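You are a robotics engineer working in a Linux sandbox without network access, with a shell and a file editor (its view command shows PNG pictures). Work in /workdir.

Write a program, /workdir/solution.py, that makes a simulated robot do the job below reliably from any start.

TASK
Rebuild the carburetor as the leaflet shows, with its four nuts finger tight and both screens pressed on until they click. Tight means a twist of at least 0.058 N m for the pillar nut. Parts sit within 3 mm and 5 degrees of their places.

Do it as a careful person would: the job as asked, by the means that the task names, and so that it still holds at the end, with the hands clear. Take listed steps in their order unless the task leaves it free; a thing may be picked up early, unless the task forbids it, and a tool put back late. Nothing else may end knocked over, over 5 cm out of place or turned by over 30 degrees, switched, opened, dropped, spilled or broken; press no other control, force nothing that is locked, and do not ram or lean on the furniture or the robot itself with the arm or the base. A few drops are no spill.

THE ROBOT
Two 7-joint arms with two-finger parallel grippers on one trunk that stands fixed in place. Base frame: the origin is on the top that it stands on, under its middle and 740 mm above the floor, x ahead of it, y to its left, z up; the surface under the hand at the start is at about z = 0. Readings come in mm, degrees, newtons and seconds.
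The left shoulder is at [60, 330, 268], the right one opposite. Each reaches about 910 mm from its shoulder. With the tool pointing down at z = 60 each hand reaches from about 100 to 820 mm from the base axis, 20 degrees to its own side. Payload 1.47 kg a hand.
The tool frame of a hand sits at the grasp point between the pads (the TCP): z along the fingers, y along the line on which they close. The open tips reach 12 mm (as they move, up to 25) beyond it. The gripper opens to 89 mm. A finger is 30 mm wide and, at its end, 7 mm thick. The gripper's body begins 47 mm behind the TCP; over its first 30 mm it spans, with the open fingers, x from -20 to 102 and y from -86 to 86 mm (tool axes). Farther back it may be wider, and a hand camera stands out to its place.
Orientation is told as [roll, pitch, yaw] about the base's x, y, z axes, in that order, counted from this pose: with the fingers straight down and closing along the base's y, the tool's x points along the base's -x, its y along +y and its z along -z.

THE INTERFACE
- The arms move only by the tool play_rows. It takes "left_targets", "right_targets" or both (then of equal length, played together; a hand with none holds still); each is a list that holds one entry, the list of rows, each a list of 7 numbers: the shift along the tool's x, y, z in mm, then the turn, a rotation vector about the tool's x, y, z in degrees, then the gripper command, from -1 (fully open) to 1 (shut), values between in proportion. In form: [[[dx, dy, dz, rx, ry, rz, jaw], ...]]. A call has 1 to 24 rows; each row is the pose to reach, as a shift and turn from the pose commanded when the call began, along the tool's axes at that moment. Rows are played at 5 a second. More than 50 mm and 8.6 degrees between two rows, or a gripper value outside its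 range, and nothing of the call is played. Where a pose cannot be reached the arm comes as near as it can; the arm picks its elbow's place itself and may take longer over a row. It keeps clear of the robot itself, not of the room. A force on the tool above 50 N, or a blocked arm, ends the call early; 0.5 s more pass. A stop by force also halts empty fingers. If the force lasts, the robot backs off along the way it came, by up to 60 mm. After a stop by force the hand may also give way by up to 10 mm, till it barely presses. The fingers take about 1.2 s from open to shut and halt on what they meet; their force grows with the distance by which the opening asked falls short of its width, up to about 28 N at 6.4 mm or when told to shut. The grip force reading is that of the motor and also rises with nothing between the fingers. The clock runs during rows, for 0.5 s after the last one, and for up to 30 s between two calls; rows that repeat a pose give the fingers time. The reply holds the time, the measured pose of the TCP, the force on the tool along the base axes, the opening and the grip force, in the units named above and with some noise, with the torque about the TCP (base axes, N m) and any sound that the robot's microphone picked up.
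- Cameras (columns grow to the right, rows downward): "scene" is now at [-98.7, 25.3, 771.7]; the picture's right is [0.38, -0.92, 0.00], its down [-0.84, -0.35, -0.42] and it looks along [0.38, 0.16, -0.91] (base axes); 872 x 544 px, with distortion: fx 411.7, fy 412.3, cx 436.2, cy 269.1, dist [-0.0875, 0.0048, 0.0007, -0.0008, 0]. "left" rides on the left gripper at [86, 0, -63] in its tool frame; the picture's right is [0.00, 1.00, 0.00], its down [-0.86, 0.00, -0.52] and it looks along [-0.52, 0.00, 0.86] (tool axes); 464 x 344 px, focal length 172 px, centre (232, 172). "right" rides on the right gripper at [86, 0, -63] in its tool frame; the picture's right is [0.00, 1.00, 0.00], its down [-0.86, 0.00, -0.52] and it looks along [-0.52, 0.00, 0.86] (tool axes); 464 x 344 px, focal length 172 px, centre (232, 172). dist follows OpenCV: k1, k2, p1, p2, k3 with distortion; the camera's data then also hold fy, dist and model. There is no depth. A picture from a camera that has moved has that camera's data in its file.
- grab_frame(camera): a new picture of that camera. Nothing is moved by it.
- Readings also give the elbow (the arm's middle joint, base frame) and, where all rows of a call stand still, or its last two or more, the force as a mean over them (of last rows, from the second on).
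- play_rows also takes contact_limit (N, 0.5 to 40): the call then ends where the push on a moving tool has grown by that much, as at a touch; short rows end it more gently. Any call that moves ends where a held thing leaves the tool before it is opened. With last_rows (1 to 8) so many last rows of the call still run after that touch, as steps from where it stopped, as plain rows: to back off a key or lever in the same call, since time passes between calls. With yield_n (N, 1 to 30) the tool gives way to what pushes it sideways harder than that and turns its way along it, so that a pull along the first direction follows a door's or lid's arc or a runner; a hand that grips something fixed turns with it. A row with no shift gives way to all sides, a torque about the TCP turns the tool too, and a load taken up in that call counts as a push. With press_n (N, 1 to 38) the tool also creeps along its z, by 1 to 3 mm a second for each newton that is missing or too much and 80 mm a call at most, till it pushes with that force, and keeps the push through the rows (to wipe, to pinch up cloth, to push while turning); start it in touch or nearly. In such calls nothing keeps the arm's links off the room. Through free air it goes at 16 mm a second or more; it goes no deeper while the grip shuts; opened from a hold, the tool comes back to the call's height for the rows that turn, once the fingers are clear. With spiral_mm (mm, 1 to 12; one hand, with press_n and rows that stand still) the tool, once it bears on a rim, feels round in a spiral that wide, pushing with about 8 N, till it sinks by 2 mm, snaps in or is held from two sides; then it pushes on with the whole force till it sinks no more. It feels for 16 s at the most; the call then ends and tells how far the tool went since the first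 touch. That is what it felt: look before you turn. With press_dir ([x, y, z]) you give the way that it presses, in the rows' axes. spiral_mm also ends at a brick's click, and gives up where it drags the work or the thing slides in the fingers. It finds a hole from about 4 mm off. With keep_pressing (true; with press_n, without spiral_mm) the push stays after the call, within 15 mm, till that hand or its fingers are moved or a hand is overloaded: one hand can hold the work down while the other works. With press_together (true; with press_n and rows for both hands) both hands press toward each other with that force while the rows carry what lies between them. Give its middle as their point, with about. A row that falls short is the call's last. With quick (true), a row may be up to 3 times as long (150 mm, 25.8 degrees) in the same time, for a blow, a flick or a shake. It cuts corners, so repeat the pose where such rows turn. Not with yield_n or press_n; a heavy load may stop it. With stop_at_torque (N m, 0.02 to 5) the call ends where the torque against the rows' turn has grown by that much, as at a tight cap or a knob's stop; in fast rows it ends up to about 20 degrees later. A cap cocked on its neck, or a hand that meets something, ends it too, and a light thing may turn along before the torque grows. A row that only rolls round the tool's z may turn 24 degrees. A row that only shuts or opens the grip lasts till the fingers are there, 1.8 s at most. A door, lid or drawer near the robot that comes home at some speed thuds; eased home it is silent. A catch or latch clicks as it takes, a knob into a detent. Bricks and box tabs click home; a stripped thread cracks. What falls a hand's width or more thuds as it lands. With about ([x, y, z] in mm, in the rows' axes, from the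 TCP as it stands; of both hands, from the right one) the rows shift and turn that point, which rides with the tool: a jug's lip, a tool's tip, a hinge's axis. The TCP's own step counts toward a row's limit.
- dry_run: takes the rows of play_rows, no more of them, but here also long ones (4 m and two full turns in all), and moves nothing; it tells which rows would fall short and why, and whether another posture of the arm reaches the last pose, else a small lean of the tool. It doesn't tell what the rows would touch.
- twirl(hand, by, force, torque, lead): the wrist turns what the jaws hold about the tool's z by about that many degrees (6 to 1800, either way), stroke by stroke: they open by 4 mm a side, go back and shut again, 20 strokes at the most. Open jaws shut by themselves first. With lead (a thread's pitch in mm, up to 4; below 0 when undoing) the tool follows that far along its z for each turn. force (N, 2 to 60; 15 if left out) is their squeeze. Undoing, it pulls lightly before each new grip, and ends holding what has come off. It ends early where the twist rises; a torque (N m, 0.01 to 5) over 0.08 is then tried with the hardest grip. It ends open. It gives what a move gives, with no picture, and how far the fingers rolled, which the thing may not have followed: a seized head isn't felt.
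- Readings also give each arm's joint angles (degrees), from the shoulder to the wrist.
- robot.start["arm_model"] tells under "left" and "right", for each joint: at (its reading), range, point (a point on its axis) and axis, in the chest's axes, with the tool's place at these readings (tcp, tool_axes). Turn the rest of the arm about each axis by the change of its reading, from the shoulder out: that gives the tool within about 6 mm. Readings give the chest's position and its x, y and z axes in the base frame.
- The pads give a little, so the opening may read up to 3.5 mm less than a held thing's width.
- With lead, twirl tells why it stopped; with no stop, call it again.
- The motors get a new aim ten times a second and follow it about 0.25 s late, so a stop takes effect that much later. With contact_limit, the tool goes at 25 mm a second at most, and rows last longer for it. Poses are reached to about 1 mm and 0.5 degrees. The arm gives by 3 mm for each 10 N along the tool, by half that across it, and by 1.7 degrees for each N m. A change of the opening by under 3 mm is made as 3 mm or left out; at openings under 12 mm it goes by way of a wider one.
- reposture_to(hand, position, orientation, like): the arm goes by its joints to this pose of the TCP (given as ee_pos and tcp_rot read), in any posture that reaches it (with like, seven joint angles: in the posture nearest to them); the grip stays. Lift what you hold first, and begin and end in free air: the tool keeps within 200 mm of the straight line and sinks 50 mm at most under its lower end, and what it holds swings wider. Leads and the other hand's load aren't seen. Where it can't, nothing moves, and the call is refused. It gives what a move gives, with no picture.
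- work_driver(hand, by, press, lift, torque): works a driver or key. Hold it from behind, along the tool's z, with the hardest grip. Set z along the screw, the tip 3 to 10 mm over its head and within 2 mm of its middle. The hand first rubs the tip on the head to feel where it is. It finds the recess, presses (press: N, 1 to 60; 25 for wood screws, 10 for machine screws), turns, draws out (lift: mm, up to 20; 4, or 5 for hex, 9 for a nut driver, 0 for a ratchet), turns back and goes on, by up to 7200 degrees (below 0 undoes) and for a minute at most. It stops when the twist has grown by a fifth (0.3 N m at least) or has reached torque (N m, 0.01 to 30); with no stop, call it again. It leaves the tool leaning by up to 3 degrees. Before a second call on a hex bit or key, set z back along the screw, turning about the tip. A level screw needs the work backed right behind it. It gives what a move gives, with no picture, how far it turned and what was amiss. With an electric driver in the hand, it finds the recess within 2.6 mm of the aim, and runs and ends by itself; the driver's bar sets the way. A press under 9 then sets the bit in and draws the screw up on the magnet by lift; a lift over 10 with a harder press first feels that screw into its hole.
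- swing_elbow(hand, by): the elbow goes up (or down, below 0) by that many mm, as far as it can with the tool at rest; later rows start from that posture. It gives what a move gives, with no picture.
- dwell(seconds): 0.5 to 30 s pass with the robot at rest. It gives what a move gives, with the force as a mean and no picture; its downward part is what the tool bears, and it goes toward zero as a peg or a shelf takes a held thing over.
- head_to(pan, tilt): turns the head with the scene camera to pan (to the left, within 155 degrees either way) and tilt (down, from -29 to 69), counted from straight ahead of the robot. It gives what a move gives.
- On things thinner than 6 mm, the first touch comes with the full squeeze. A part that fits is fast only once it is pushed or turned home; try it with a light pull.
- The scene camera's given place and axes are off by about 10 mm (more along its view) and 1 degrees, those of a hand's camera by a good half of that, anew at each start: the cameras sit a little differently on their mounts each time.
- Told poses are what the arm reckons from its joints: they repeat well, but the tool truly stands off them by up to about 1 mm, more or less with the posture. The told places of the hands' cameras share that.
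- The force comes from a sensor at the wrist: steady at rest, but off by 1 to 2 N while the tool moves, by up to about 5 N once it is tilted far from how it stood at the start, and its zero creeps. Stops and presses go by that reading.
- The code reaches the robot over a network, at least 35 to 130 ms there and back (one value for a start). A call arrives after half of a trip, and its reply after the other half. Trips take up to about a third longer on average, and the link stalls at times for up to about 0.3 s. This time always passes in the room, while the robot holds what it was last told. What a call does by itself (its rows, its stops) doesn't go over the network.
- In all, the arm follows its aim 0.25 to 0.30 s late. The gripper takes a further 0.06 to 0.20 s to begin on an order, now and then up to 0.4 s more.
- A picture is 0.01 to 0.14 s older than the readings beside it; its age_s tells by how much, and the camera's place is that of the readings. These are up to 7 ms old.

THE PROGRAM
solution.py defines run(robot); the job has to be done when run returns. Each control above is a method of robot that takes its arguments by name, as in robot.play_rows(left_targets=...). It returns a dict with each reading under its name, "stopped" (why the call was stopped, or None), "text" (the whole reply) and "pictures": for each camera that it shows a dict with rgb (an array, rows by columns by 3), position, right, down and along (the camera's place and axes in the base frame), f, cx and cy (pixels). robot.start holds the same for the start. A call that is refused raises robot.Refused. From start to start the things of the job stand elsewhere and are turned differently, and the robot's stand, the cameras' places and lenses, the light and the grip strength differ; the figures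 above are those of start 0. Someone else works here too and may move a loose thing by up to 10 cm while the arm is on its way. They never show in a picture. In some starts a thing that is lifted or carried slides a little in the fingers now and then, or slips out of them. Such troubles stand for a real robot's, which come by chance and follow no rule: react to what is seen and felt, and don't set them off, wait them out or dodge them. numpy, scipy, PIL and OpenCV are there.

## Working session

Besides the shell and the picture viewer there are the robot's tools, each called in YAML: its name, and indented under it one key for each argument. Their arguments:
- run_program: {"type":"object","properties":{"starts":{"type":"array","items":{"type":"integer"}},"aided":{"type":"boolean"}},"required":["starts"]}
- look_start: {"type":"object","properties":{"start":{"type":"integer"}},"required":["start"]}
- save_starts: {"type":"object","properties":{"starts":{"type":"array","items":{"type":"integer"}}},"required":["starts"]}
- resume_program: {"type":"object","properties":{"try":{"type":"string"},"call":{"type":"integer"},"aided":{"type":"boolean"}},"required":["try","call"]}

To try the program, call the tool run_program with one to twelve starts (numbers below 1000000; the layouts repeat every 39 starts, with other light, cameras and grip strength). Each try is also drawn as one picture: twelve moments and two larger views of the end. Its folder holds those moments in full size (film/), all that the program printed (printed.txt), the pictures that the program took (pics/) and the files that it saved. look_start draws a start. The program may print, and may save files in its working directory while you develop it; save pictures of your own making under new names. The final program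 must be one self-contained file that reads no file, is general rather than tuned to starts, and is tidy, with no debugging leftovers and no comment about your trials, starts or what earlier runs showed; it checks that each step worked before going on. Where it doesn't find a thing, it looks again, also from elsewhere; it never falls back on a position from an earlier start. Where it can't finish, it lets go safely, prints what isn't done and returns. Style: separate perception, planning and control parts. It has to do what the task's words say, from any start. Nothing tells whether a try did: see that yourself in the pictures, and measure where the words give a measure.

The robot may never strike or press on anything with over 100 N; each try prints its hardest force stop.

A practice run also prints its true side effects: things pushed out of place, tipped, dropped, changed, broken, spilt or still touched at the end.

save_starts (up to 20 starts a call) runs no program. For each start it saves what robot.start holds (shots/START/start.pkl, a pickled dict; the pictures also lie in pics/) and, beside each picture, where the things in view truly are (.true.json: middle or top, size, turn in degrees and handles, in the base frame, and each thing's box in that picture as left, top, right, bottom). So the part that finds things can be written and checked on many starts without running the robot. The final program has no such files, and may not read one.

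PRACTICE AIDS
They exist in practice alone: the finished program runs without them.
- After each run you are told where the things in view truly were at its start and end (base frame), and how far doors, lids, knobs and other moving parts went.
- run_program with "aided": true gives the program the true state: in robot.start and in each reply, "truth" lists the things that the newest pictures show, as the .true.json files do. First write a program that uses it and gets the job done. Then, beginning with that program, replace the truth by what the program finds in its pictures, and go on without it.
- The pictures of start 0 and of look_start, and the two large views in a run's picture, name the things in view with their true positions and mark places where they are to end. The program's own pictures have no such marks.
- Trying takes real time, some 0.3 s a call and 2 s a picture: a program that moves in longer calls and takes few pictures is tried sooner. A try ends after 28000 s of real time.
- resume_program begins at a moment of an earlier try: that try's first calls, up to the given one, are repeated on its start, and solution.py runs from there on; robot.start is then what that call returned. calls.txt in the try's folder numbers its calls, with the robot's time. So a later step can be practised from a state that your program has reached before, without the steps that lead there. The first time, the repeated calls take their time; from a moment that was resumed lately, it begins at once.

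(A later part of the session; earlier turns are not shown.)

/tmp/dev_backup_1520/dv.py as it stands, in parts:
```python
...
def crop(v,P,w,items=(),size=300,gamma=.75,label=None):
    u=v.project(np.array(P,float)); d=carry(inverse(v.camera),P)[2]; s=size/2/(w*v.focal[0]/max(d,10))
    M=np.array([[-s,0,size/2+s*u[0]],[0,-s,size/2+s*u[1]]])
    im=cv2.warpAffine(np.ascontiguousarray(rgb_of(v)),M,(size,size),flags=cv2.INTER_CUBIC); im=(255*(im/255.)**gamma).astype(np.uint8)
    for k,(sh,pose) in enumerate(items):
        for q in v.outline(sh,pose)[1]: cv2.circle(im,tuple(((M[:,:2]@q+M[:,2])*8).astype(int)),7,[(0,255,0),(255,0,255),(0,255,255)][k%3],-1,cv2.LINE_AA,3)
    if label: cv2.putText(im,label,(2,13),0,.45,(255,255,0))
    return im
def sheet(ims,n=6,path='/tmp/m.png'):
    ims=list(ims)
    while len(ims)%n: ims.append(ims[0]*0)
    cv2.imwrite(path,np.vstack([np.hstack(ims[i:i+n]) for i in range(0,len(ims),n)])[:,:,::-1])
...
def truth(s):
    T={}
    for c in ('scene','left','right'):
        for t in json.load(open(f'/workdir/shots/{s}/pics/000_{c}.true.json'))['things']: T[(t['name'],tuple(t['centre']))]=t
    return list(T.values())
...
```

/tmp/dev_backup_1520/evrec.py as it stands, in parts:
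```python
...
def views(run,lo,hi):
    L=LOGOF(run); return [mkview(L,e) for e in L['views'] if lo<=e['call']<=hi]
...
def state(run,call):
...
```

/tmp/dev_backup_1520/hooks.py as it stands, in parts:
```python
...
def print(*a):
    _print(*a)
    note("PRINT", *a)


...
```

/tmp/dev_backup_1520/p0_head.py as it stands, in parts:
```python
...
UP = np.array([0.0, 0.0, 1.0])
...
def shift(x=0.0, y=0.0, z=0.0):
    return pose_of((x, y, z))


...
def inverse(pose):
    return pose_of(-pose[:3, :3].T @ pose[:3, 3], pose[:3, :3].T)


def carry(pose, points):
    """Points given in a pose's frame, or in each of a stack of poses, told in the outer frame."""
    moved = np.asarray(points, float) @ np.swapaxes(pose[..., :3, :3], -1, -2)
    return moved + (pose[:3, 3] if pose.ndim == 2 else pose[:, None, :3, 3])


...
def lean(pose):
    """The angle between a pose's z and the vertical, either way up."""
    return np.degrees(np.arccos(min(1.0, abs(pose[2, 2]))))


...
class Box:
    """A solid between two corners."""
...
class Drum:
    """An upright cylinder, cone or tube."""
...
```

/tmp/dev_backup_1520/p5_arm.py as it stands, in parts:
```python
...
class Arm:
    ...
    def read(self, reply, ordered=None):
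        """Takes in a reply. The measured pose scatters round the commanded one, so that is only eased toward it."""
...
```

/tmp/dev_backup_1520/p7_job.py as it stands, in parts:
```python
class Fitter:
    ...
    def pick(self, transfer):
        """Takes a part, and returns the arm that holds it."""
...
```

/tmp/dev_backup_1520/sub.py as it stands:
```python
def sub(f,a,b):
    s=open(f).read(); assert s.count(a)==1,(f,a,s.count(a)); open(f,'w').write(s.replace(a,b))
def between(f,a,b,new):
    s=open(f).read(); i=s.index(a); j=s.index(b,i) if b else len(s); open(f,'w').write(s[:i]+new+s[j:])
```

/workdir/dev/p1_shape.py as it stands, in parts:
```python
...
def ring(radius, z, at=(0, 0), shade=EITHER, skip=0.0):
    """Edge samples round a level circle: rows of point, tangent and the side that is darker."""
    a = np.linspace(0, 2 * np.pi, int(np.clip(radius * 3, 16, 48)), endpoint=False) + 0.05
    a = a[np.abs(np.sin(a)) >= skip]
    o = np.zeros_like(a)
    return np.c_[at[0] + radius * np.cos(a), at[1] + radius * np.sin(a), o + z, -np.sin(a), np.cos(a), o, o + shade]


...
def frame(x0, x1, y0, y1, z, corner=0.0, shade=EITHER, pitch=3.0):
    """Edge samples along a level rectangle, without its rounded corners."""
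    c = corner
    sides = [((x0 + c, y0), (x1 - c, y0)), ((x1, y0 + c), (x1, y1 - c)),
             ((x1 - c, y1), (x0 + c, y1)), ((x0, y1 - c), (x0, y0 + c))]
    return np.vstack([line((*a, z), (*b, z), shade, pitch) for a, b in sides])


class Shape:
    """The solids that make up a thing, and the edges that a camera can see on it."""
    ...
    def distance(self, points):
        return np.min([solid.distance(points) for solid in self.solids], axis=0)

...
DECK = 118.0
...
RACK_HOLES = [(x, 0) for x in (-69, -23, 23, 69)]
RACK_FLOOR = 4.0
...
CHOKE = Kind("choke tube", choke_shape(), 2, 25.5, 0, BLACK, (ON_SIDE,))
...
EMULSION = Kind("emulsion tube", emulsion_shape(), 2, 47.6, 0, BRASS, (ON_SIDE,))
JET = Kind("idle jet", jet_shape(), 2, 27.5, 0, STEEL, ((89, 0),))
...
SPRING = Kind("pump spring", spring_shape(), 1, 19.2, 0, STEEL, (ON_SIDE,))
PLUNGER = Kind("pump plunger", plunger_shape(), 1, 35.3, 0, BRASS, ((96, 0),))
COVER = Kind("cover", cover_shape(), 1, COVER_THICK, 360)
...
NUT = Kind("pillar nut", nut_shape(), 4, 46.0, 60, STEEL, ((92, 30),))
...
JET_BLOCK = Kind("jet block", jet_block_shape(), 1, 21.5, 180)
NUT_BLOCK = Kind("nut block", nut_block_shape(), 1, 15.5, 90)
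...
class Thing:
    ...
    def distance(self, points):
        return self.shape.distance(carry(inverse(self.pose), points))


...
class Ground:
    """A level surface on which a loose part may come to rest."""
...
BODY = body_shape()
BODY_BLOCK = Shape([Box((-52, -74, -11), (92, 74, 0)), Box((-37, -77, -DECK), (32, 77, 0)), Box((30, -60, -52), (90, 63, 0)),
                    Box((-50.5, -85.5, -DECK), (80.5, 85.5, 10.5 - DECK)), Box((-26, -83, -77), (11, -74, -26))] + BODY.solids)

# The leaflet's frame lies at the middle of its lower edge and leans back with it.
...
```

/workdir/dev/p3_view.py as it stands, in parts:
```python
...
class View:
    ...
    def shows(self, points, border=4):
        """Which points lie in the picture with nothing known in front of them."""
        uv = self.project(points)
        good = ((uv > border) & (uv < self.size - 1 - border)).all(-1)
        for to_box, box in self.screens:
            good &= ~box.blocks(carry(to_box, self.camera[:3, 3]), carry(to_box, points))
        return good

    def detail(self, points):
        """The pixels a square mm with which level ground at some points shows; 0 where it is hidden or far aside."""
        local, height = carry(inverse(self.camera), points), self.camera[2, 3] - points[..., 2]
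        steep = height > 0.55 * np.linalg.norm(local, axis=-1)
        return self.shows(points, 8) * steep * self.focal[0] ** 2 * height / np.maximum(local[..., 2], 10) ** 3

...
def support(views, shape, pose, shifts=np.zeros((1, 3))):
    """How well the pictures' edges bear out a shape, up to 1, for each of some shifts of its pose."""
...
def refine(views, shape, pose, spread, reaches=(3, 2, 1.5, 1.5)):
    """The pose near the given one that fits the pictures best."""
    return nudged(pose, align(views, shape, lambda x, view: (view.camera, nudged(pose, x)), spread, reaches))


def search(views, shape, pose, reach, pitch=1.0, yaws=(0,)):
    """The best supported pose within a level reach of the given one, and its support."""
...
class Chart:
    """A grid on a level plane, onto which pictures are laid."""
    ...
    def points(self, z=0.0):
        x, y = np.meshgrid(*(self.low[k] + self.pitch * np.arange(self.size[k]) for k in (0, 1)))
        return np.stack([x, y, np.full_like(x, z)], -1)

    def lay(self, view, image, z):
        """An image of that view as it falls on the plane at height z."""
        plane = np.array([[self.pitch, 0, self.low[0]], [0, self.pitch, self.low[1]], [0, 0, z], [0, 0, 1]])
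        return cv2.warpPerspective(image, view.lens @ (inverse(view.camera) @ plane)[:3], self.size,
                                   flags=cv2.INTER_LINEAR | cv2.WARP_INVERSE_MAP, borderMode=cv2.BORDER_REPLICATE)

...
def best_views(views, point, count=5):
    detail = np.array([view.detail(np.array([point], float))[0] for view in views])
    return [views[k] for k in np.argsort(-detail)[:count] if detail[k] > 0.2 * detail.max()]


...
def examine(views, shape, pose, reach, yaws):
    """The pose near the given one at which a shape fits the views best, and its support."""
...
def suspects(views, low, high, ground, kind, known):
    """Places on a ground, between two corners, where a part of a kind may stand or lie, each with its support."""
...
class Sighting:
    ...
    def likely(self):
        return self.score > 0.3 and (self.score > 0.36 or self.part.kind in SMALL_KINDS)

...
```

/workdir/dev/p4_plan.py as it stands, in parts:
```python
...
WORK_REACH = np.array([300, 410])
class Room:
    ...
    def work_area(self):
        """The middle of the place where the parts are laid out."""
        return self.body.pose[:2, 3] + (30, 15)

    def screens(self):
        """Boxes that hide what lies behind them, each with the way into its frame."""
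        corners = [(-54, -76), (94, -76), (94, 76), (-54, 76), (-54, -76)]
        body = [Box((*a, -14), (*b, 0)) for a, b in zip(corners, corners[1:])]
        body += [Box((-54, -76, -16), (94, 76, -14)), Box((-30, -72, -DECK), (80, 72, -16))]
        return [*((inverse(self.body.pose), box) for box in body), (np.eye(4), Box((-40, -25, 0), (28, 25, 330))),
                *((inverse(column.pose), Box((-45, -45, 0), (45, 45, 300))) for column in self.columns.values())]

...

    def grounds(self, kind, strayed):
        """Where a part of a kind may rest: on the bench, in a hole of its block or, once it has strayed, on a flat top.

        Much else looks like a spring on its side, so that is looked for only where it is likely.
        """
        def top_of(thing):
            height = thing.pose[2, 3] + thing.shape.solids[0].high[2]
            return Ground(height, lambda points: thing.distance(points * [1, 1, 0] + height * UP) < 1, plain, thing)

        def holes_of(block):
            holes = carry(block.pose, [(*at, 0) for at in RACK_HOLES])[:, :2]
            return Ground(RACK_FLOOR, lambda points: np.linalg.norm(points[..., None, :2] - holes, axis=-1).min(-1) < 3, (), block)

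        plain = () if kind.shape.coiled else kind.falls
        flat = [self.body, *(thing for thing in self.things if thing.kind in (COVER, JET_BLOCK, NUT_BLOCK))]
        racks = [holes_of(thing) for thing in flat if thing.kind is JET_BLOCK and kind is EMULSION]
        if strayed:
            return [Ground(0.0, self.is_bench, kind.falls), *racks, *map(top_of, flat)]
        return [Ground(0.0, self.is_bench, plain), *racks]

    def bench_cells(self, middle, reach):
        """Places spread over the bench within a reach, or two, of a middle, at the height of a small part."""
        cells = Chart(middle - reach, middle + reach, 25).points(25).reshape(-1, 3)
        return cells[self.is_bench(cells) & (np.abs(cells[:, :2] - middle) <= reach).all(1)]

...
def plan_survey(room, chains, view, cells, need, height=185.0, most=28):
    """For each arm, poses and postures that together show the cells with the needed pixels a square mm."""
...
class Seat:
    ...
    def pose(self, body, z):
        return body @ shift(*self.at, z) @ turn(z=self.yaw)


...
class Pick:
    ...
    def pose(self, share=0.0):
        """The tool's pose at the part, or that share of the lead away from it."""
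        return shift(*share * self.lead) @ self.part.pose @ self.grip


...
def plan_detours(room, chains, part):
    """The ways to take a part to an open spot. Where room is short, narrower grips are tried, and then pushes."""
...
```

View /workdir/runs/037_start22/film.png

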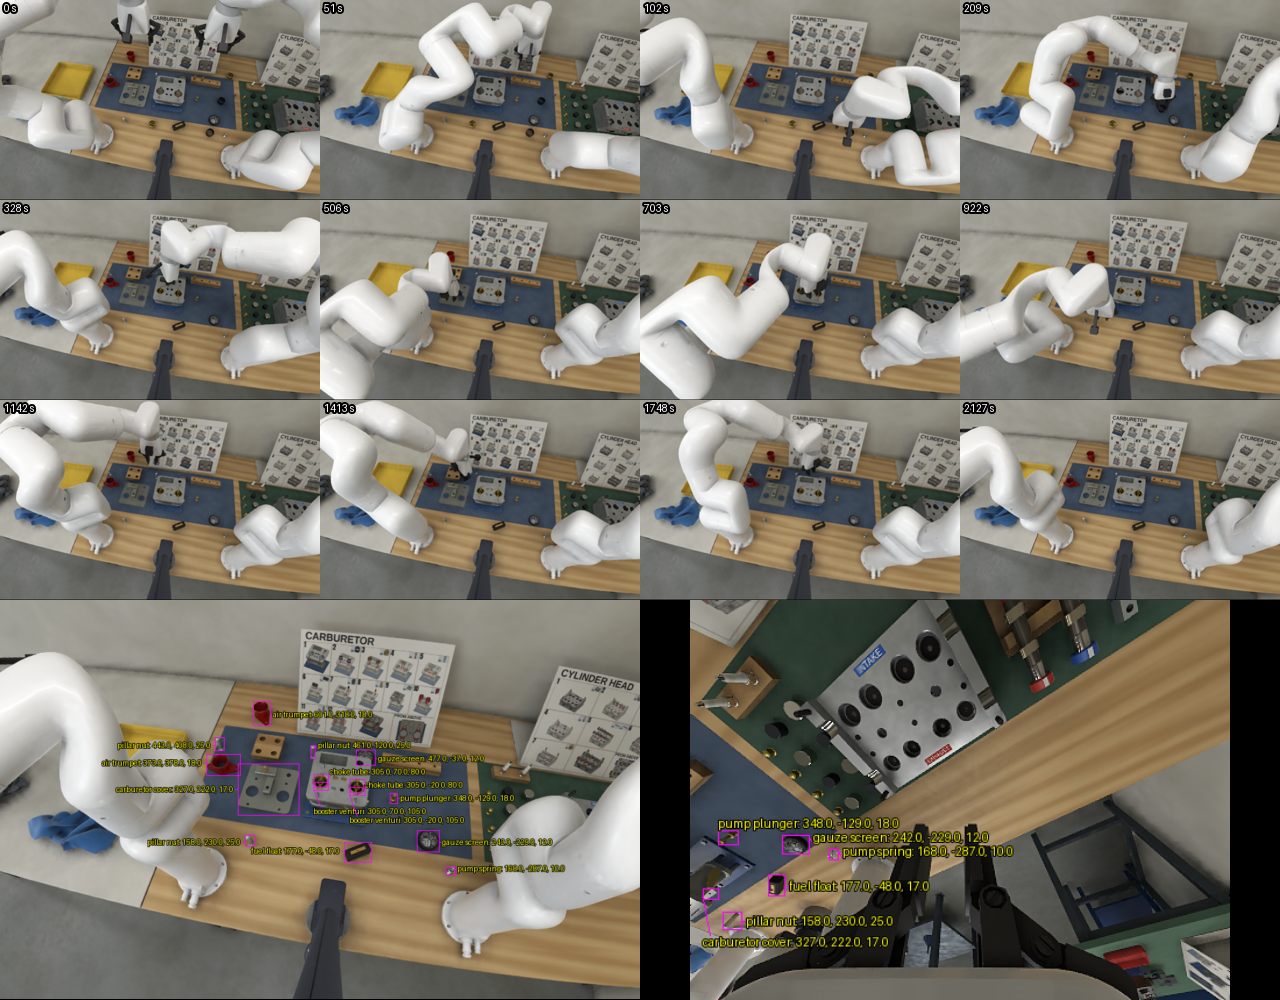

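```bash
cd /workdir/dev; cat > /tmp/a.py <<'E'
exec(open('evrec.py').read())
f=state('037_start22',76)
for t in f.room.things: print(t.kind.name,t.pose[:3,3].round(1),round(lean(t.pose)))
for t in truth(22): print(t['name'],t['centre'])
V=views('037_start22',0,2000); print(len(V))
for v in V: v.screens+=f.room.screens()
ch=Chart((0,-420),(660,520),0.8)
tot=np.zeros((*ch.size[::-1],3)); w=np.zeros(ch.size[::-1])
P=ch.points(20)
for v in V:
    d=v.detail(P[::5,::5]); d=np.kron(d,np.ones((5,5)))**3
    steep=(v.camera[2,3]-20)/np.linalg.norm(P-v.camera[:3,3],axis=-1)
    d*=steep**12
    im=ch.lay(v,v.rgb,20)
    m=d>w; tot[m]=im[m]; w[m]=d[m]
cv2.imwrite('/tmp/m.png',np.ascontiguousarray(np.rot90(tot[::-1][:, :, ::-1],1)[:, :]).astype(np.uint8))
E
python3 - < /tmp/a.py
```

```text
cover [306.9 222.8   0.1] 0
jet block [ 476.  -174.     0.1] 0
nut block [465.1 260.2  -0.2] 0
trumpet [373.3 378.4  -0.9] 0
trumpet [600.7 318.2  -1. ] 0
screen [ 242.2 -229.5   -0.4] 0
screen [477.1 -37.   -0.2] 0
float [177.3 -48.   -0.3] 0
booster venturi [ 549.1 -325.3   -0.4] 0
booster venturi [163.5  86.1  -0.4] 0
choke tube [ 168.2 -207.5   -1. ] 0
choke tube [ 361.9 -267.3   -0.9] 0
emulsion tube [ 476.5 -150.9    3.7] 0
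emulsion tube [ 478.2 -105.     3.6] 0
pillar nut [443.  407.6  -0. ] 0
pillar nut [427.4  92.2  -0.1] 0
pillar nut [461.1 119.5  -0.1] 0
pump plunger [ 348.4 -128.5   -0.4] 0
pillar nut [157.6 230.   -0.5] 0
idle jet [ 416.2 -350.6   -0.1] 0
pump spring [ 168.  -286.9    0.1] 0
idle jet [451.3 399.2  -0.1] 0
choke tube [168.0, -207.0, 13.0]
choke tube [362.0, -267.0, 13.0]
booster venturi [164.0, 86.0, 12.0]
booster venturi [549.0, -326.0, 12.0]
emulsion tube [478.0, -105.0, 28.0]
emulsion tube [477.0, -151.0, 28.0]
idle jet [416.0, -351.0, 14.0]
fuel float [177.0, -48.0, 17.0]
pump spring [168.0, -287.0, 10.0]
pump plunger [348.0, -129.0, 18.0]
carburetor cover [327.0, 222.0, 17.0]
air trumpet [373.0, 378.0, 18.0]
air trumpet [601.0, 318.0, 18.0]
pillar nut [158.0, 230.0, 25.0]
pillar nut [443.0, 407.0, 25.0]
pillar nut [461.0, 120.0, 25.0]
411
```

View /tmp/m.png

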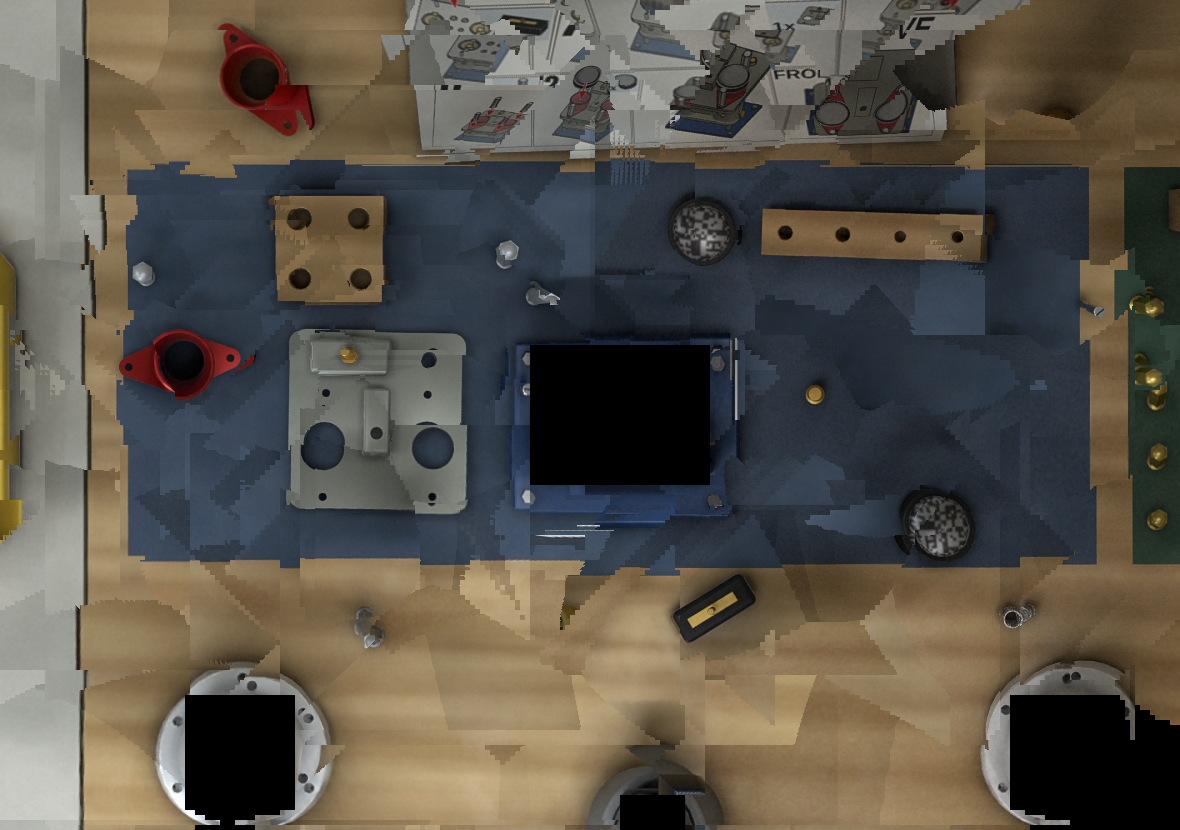

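```bash
cd /workdir/dev; cat > /tmp/a.py <<'E'
exec(open('evrec.py').read())
f=state('037_start22',76)
V=views('037_start22',0,2000)
for v in V: v.screens+=f.room.screens()
ims=[]
for P in ((350,105,20),(265,120,15),(300,-60,15),(390,25,15)):
    P=np.array(P,float)
    sc=[(v.shows(P[None],20)[0])*(carry(inverse(v.camera),P)[2]>10)/np.linalg.norm(v.camera[:3,3]-P)*(1.2-(v.camera[2,3]-P[2])/np.linalg.norm(v.camera[:3,3]-P))**0.3 for v in V]
    for k in np.argsort(sc)[::-1][:12:3]: ims.append(crop(V[k],P,90,size=320,label=f'{V[k].call} {P}'))
sheet(ims,4)
E
python3 - < /tmp/a.py
```

```text
(no output)
```

View /tmp/m.png

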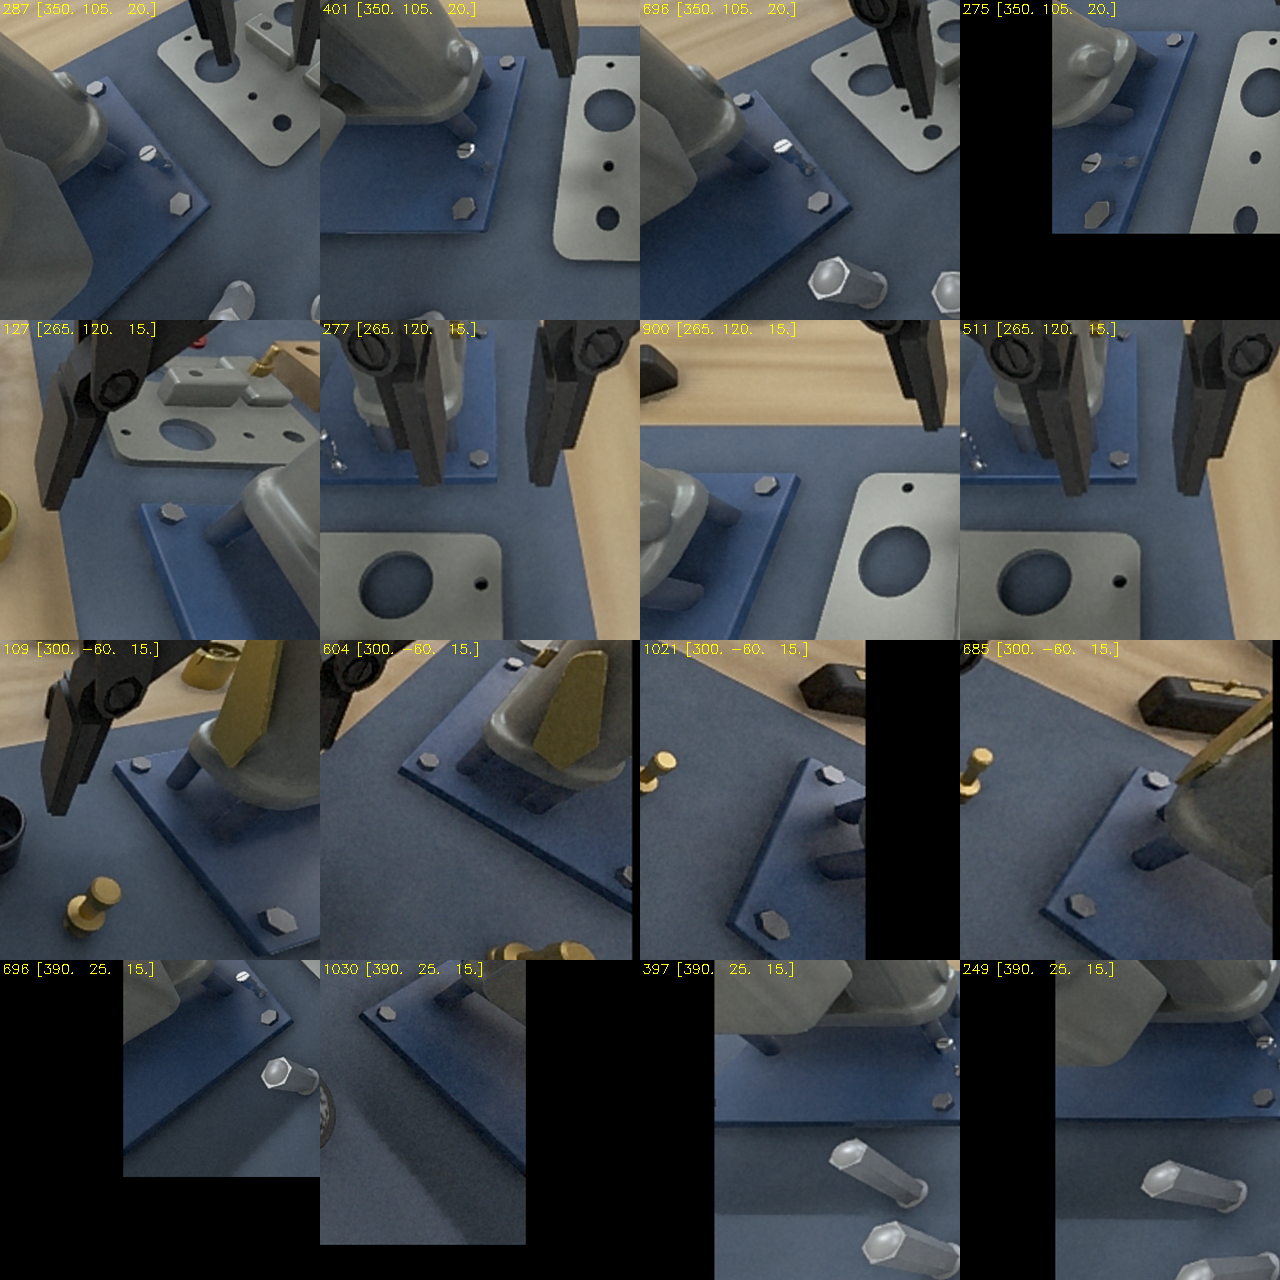

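```bash
cd /workdir/dev; cat > /tmp/a.py <<'E'
exec(open('evrec.py').read())
f=state('037_start22',76); b=f.room.body.pose
V=views('037_start22',0,2000)
for v in V: v.screens+=f.room.screens()
C=[v for v in V if v.call in (287,401,696,275,249,397)]
best=max((examine(C,JET.shape,shift(350,103,z),8,(0,)) for z in (6,8,10,12,14)),key=lambda r:r[1])
p=refine(C,JET.shape,best[0],(2,2,4,0,0,0)); print(p[:3,3],(inverse(b)@p)[:3,3],support(C,JET.shape,p))
W=[v for v in V if v.detail(carry(b,[(-50,85,-108),(80,85,-108),(80,-85,-108),(-50,-85,-108)])).max()>1.0]; print(len(W))
for at in ((70,75),(70,-75),(-40,75),(-40,-75)):
    S=Shape([Drum(6,0,4)],[ring(5.5,4)]); 
    q=b@shift(*at,-108); cl=best_views(V,q[:3,3],14)
    q,_=search(cl,S,q,6,0.5); q=refine(cl,S,q,(2,2,4,0,0,0)); print((inverse(b)@q)[:3,3]+[0,0,118+4],support(cl,S,q))
S=Shape([Box((-50,-85,0),(80,85,10))],[frame(-50,80,-85,85,10,2,pitch=4)])
q=refine(W[::3],S,b@shift(0,0,-118),(2,2,4,0,0,0)); print((inverse(b)@q)[:3,3],support(W[::3],S,q))
S0=views('037_start22',0,63)
for v in S0: v.screens+=f.room.screens()
cl=best_views(S0,p[:3,3]+[0,0,14],6); print([(v.call,v.detail(p[None,:3,3]+[0,0,14])) for v in cl],support(cl,JET.shape,p))
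sheet([crop(v,p[:3,3]+[0,0,14],50,[(JET.shape,p)],250) for v in C[:4]+cl[:4]],4)
E
python3 - < /tmp/a.py
```

```text
[350.54 104.36   7.96] [  46.08   79.06 -110.04] [0.62]
76
[69.67 73.76 12.49] [0.8]
[ 68.71 -74.38  12.75] [0.84]
[-38.35  73.71  12.16] [0.87]
[-39.32 -74.1   12.57] [0.84]
[   0.36    0.11 -120.28] [0.85]
[(25, array([0.57])), (39, array([0.51])), (13, array([0.49])), (27, array([0.3])), (17, array([0.18])), (15, array([0.18]))] [0.5]
```

View /tmp/m.png

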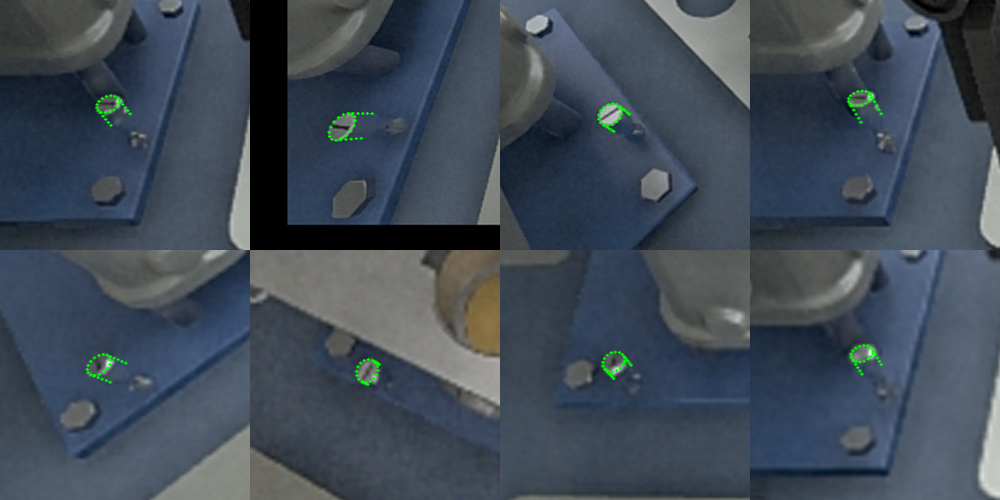

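```bash
cd /workdir/dev; cat > /tmp/a.py <<'E'
exec(open('sub.py').read())
sub('p1_shape.py','''BODY_BLOCK = Shape([Box((-52, -74, -11), (92, 74, 0)), Box((-37, -77, -DECK), (32, 77, 0)), Box((30, -60, -52), (90, 63, 0)),
                    Box((-50.5, -85.5, -DECK), (80.5, 85.5, 10.5 - DECK)), Box((-26, -83, -77), (11, -74, -26))] + BODY.solids)
''','''FOOT_PLATE = Box((-50.5, -85.5, -DECK), (80.5, 85.5, 8 - DECK))
FOOT_BOLTS = Shape([Drum(6.5, -DECK, 13 - DECK, at=(x, y)) for x in (-39, 69) for y in (-74, 74)])
BODY_BLOCK = Shape([Box((-52, -74, -11), (92, 74, 0)), Box((-37, -77, -DECK), (32, 77, 0)), Box((30, -60, -52), (90, 63, 0)),
                    Box((-26, -83, -77), (11, -74, -26)), FOOT_PLATE, *FOOT_BOLTS.solids, *BODY.solids])
''')
between('p4_plan.py','    def grounds(self, kind, strayed):','    def bench_cells','''    def is_plate(self, points):
        """Which level places lie on the plate that the body stands on."""
        local = carry(inverse(self.body.pose), points) * [1, 1, 0] + (5 - DECK) * UP
        return (FOOT_PLATE.distance(local) < 0) & (FOOT_BOLTS.distance(local) > 4)

    def grounds(self, kind, strayed):
        """Where a part of a kind may rest: down by the bench, in a hole of its block or, once it has strayed, on a flat top.

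        Much else looks like a spring on its side, so that is looked for only where it is likely.
        """
        def top_of(thing):
            height = thing.pose[2, 3] + thing.shape.solids[0].high[2]
            return Ground(height, lambda points: thing.distance(points * [1, 1, 0] + height * UP) < 1, plain, thing)

        def holes_of(block):
            holes = carry(block.pose, [(*at, 0) for at in RACK_HOLES])[:, :2]
            return Ground(RACK_FLOOR, lambda points: np.linalg.norm(points[..., None, :2] - holes, axis=-1).min(-1) < 3, (), block)

        plain = () if kind.shape.coiled else kind.falls
        flat = [self.body, *(thing for thing in self.things if thing.kind in (COVER, JET_BLOCK, NUT_BLOCK))]
        return [Ground(0.0, self.is_bench, kind.falls if strayed else plain),
                Ground(DECK + FOOT_PLATE.high[2], self.is_plate, plain, self.body),
                *(holes_of(thing) for thing in flat if thing.kind is JET_BLOCK and kind is EMULSION),
                *(top_of(thing) for thing in flat if strayed)]

''')
E
python3 - < /tmp/a.py; cat > /tmp/a.py <<'E'
exec(open('evrec.py').read())
def note(*a): print(*a)
import time
f=state('037_start22',218); room=f.room; b=room.body.pose
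room.things=[t for t in room.things if not (t.kind is JET and t.pose[1,3]>300)]
S0=views('037_start22',0,63)
for v in S0: v.screens+=room.screens()
m=room.work_area(); known=[room.body,room.leaflet,*room.things]
for kind in (JET,NUT,SPRING,PLUNGER,CHOKE):
  for g in room.grounds(kind,False)[1:2]: suspects(S0,m-WORK_REACH-40,m+WORK_REACH+40,g,kind,known)
jet=Thing(JET.shape,shift(350.5,104.4,8),JET); room.things.append(jet)
chains=[a.chain for a in f.crew.arms]
lens=S0[0]
for h in 8+np.array([85,130,185]):
    tours=plan_survey(room,chains,lens,np.array([[350.5,104.4,8+14]]),3.3,h); print(h,[[p[:3,3].round() for p,_ in t] for t in tours.values()])
t0=time.time()
T=plan_detours(room,{c:0 for c in chains},jet); print(len(T),time.time()-t0)
for t in sorted(T,key=lambda t:t.cost)[:200:20]: print(type(t).__name__,round(t.cost,1),round(t.pick.cost,1),chains.index(t.pick.chain),round(lean(t.pick.pose())),t.pick.pose()[:3,2],t.pick.lead.round(),t.pick.hold.open_gap,t.goal[:3,3])
E
python3 - < /tmp/a.py
```

```text
  suspects idle jet [(0.54, array([351., 105.,   8.])), (0.19, array([270., -56.,   8.])), (0.17, array([255., -57.,   8.]))]
  suspects pillar nut [(0.25, array([262., -52.,   8.])), (0.22, array([277., -53.,   8.]))]
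  suspects pump spring [(0.33, array([268., -50.,   8.])), (0.17, array([344., -45.,   8.])), (0.17, array([378., -53.,   8.]))]
  suspects pump plunger []
  suspects choke tube []
93 [[array([410., 164.,  93.]), array([350., 164.,  93.]), array([350., 164.,  93.])], [array([410., 164.,  93.])]]
138 [[array([290., 164., 138.]), array([410., 164., 138.]), array([290., 164., 138.])], []]
193 [[array([290.,  44., 193.]), array([290., 164., 193.]), array([410., 164., 193.])], [array([410.,  44., 193.])]]
258 49.57759213447571
Transfer 7.1 6.1 0 28 [-0.2  -0.43 -0.88] [ 4.  9. 19.] 15 [444.68 165.18   0.  ]
Transfer 8.0 6.1 1 28 [-0.2  -0.43 -0.88] [ 4.  9. 19.] 15 [ 394.68 -159.82    0.  ]
Transfer 8.2 6.6 1 28 [-0.23 -0.41 -0.88] [ 3.  6. 26.] 15 [ 394.68 -159.82    0.  ]
Transfer 8.5 6.1 1 28 [-0.2  -0.43 -0.88] [ 4.  9. 19.] 15 [ 394.68 -159.82    0.  ]
Transfer 8.9 6.1 1 28 [-0.2  -0.43 -0.88] [ 4.  9. 19.] 15 [144.68  40.18   0.  ]
Transfer 9.6 8.4 0 28 [-0.23 -0.41 -0.88] [ 6. 10. 23.] 21 [444.68 165.18   0.  ]
Transfer 10.1 6.8 0 28 [-0.16 -0.44 -0.88] [ 2.  6. 26.] 15 [144.68  40.18   0.  ]
Transfer 10.9 9.8 1 14 [-0.06 -0.23 -0.97] [ 1.  5. 22.] 21 [444.68 165.18   0.  ]
Transfer 11.3 9.8 0 14 [-0.06 -0.23 -0.97] [ 1.  5. 22.] 21 [ 294.68 -159.82    0.  ]
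Transfer 11.7 8.4 1 28 [-0.23 -0.41 -0.88] [ 6. 10. 23.] 21 [ 394.68 -159.82    0.  ]
```

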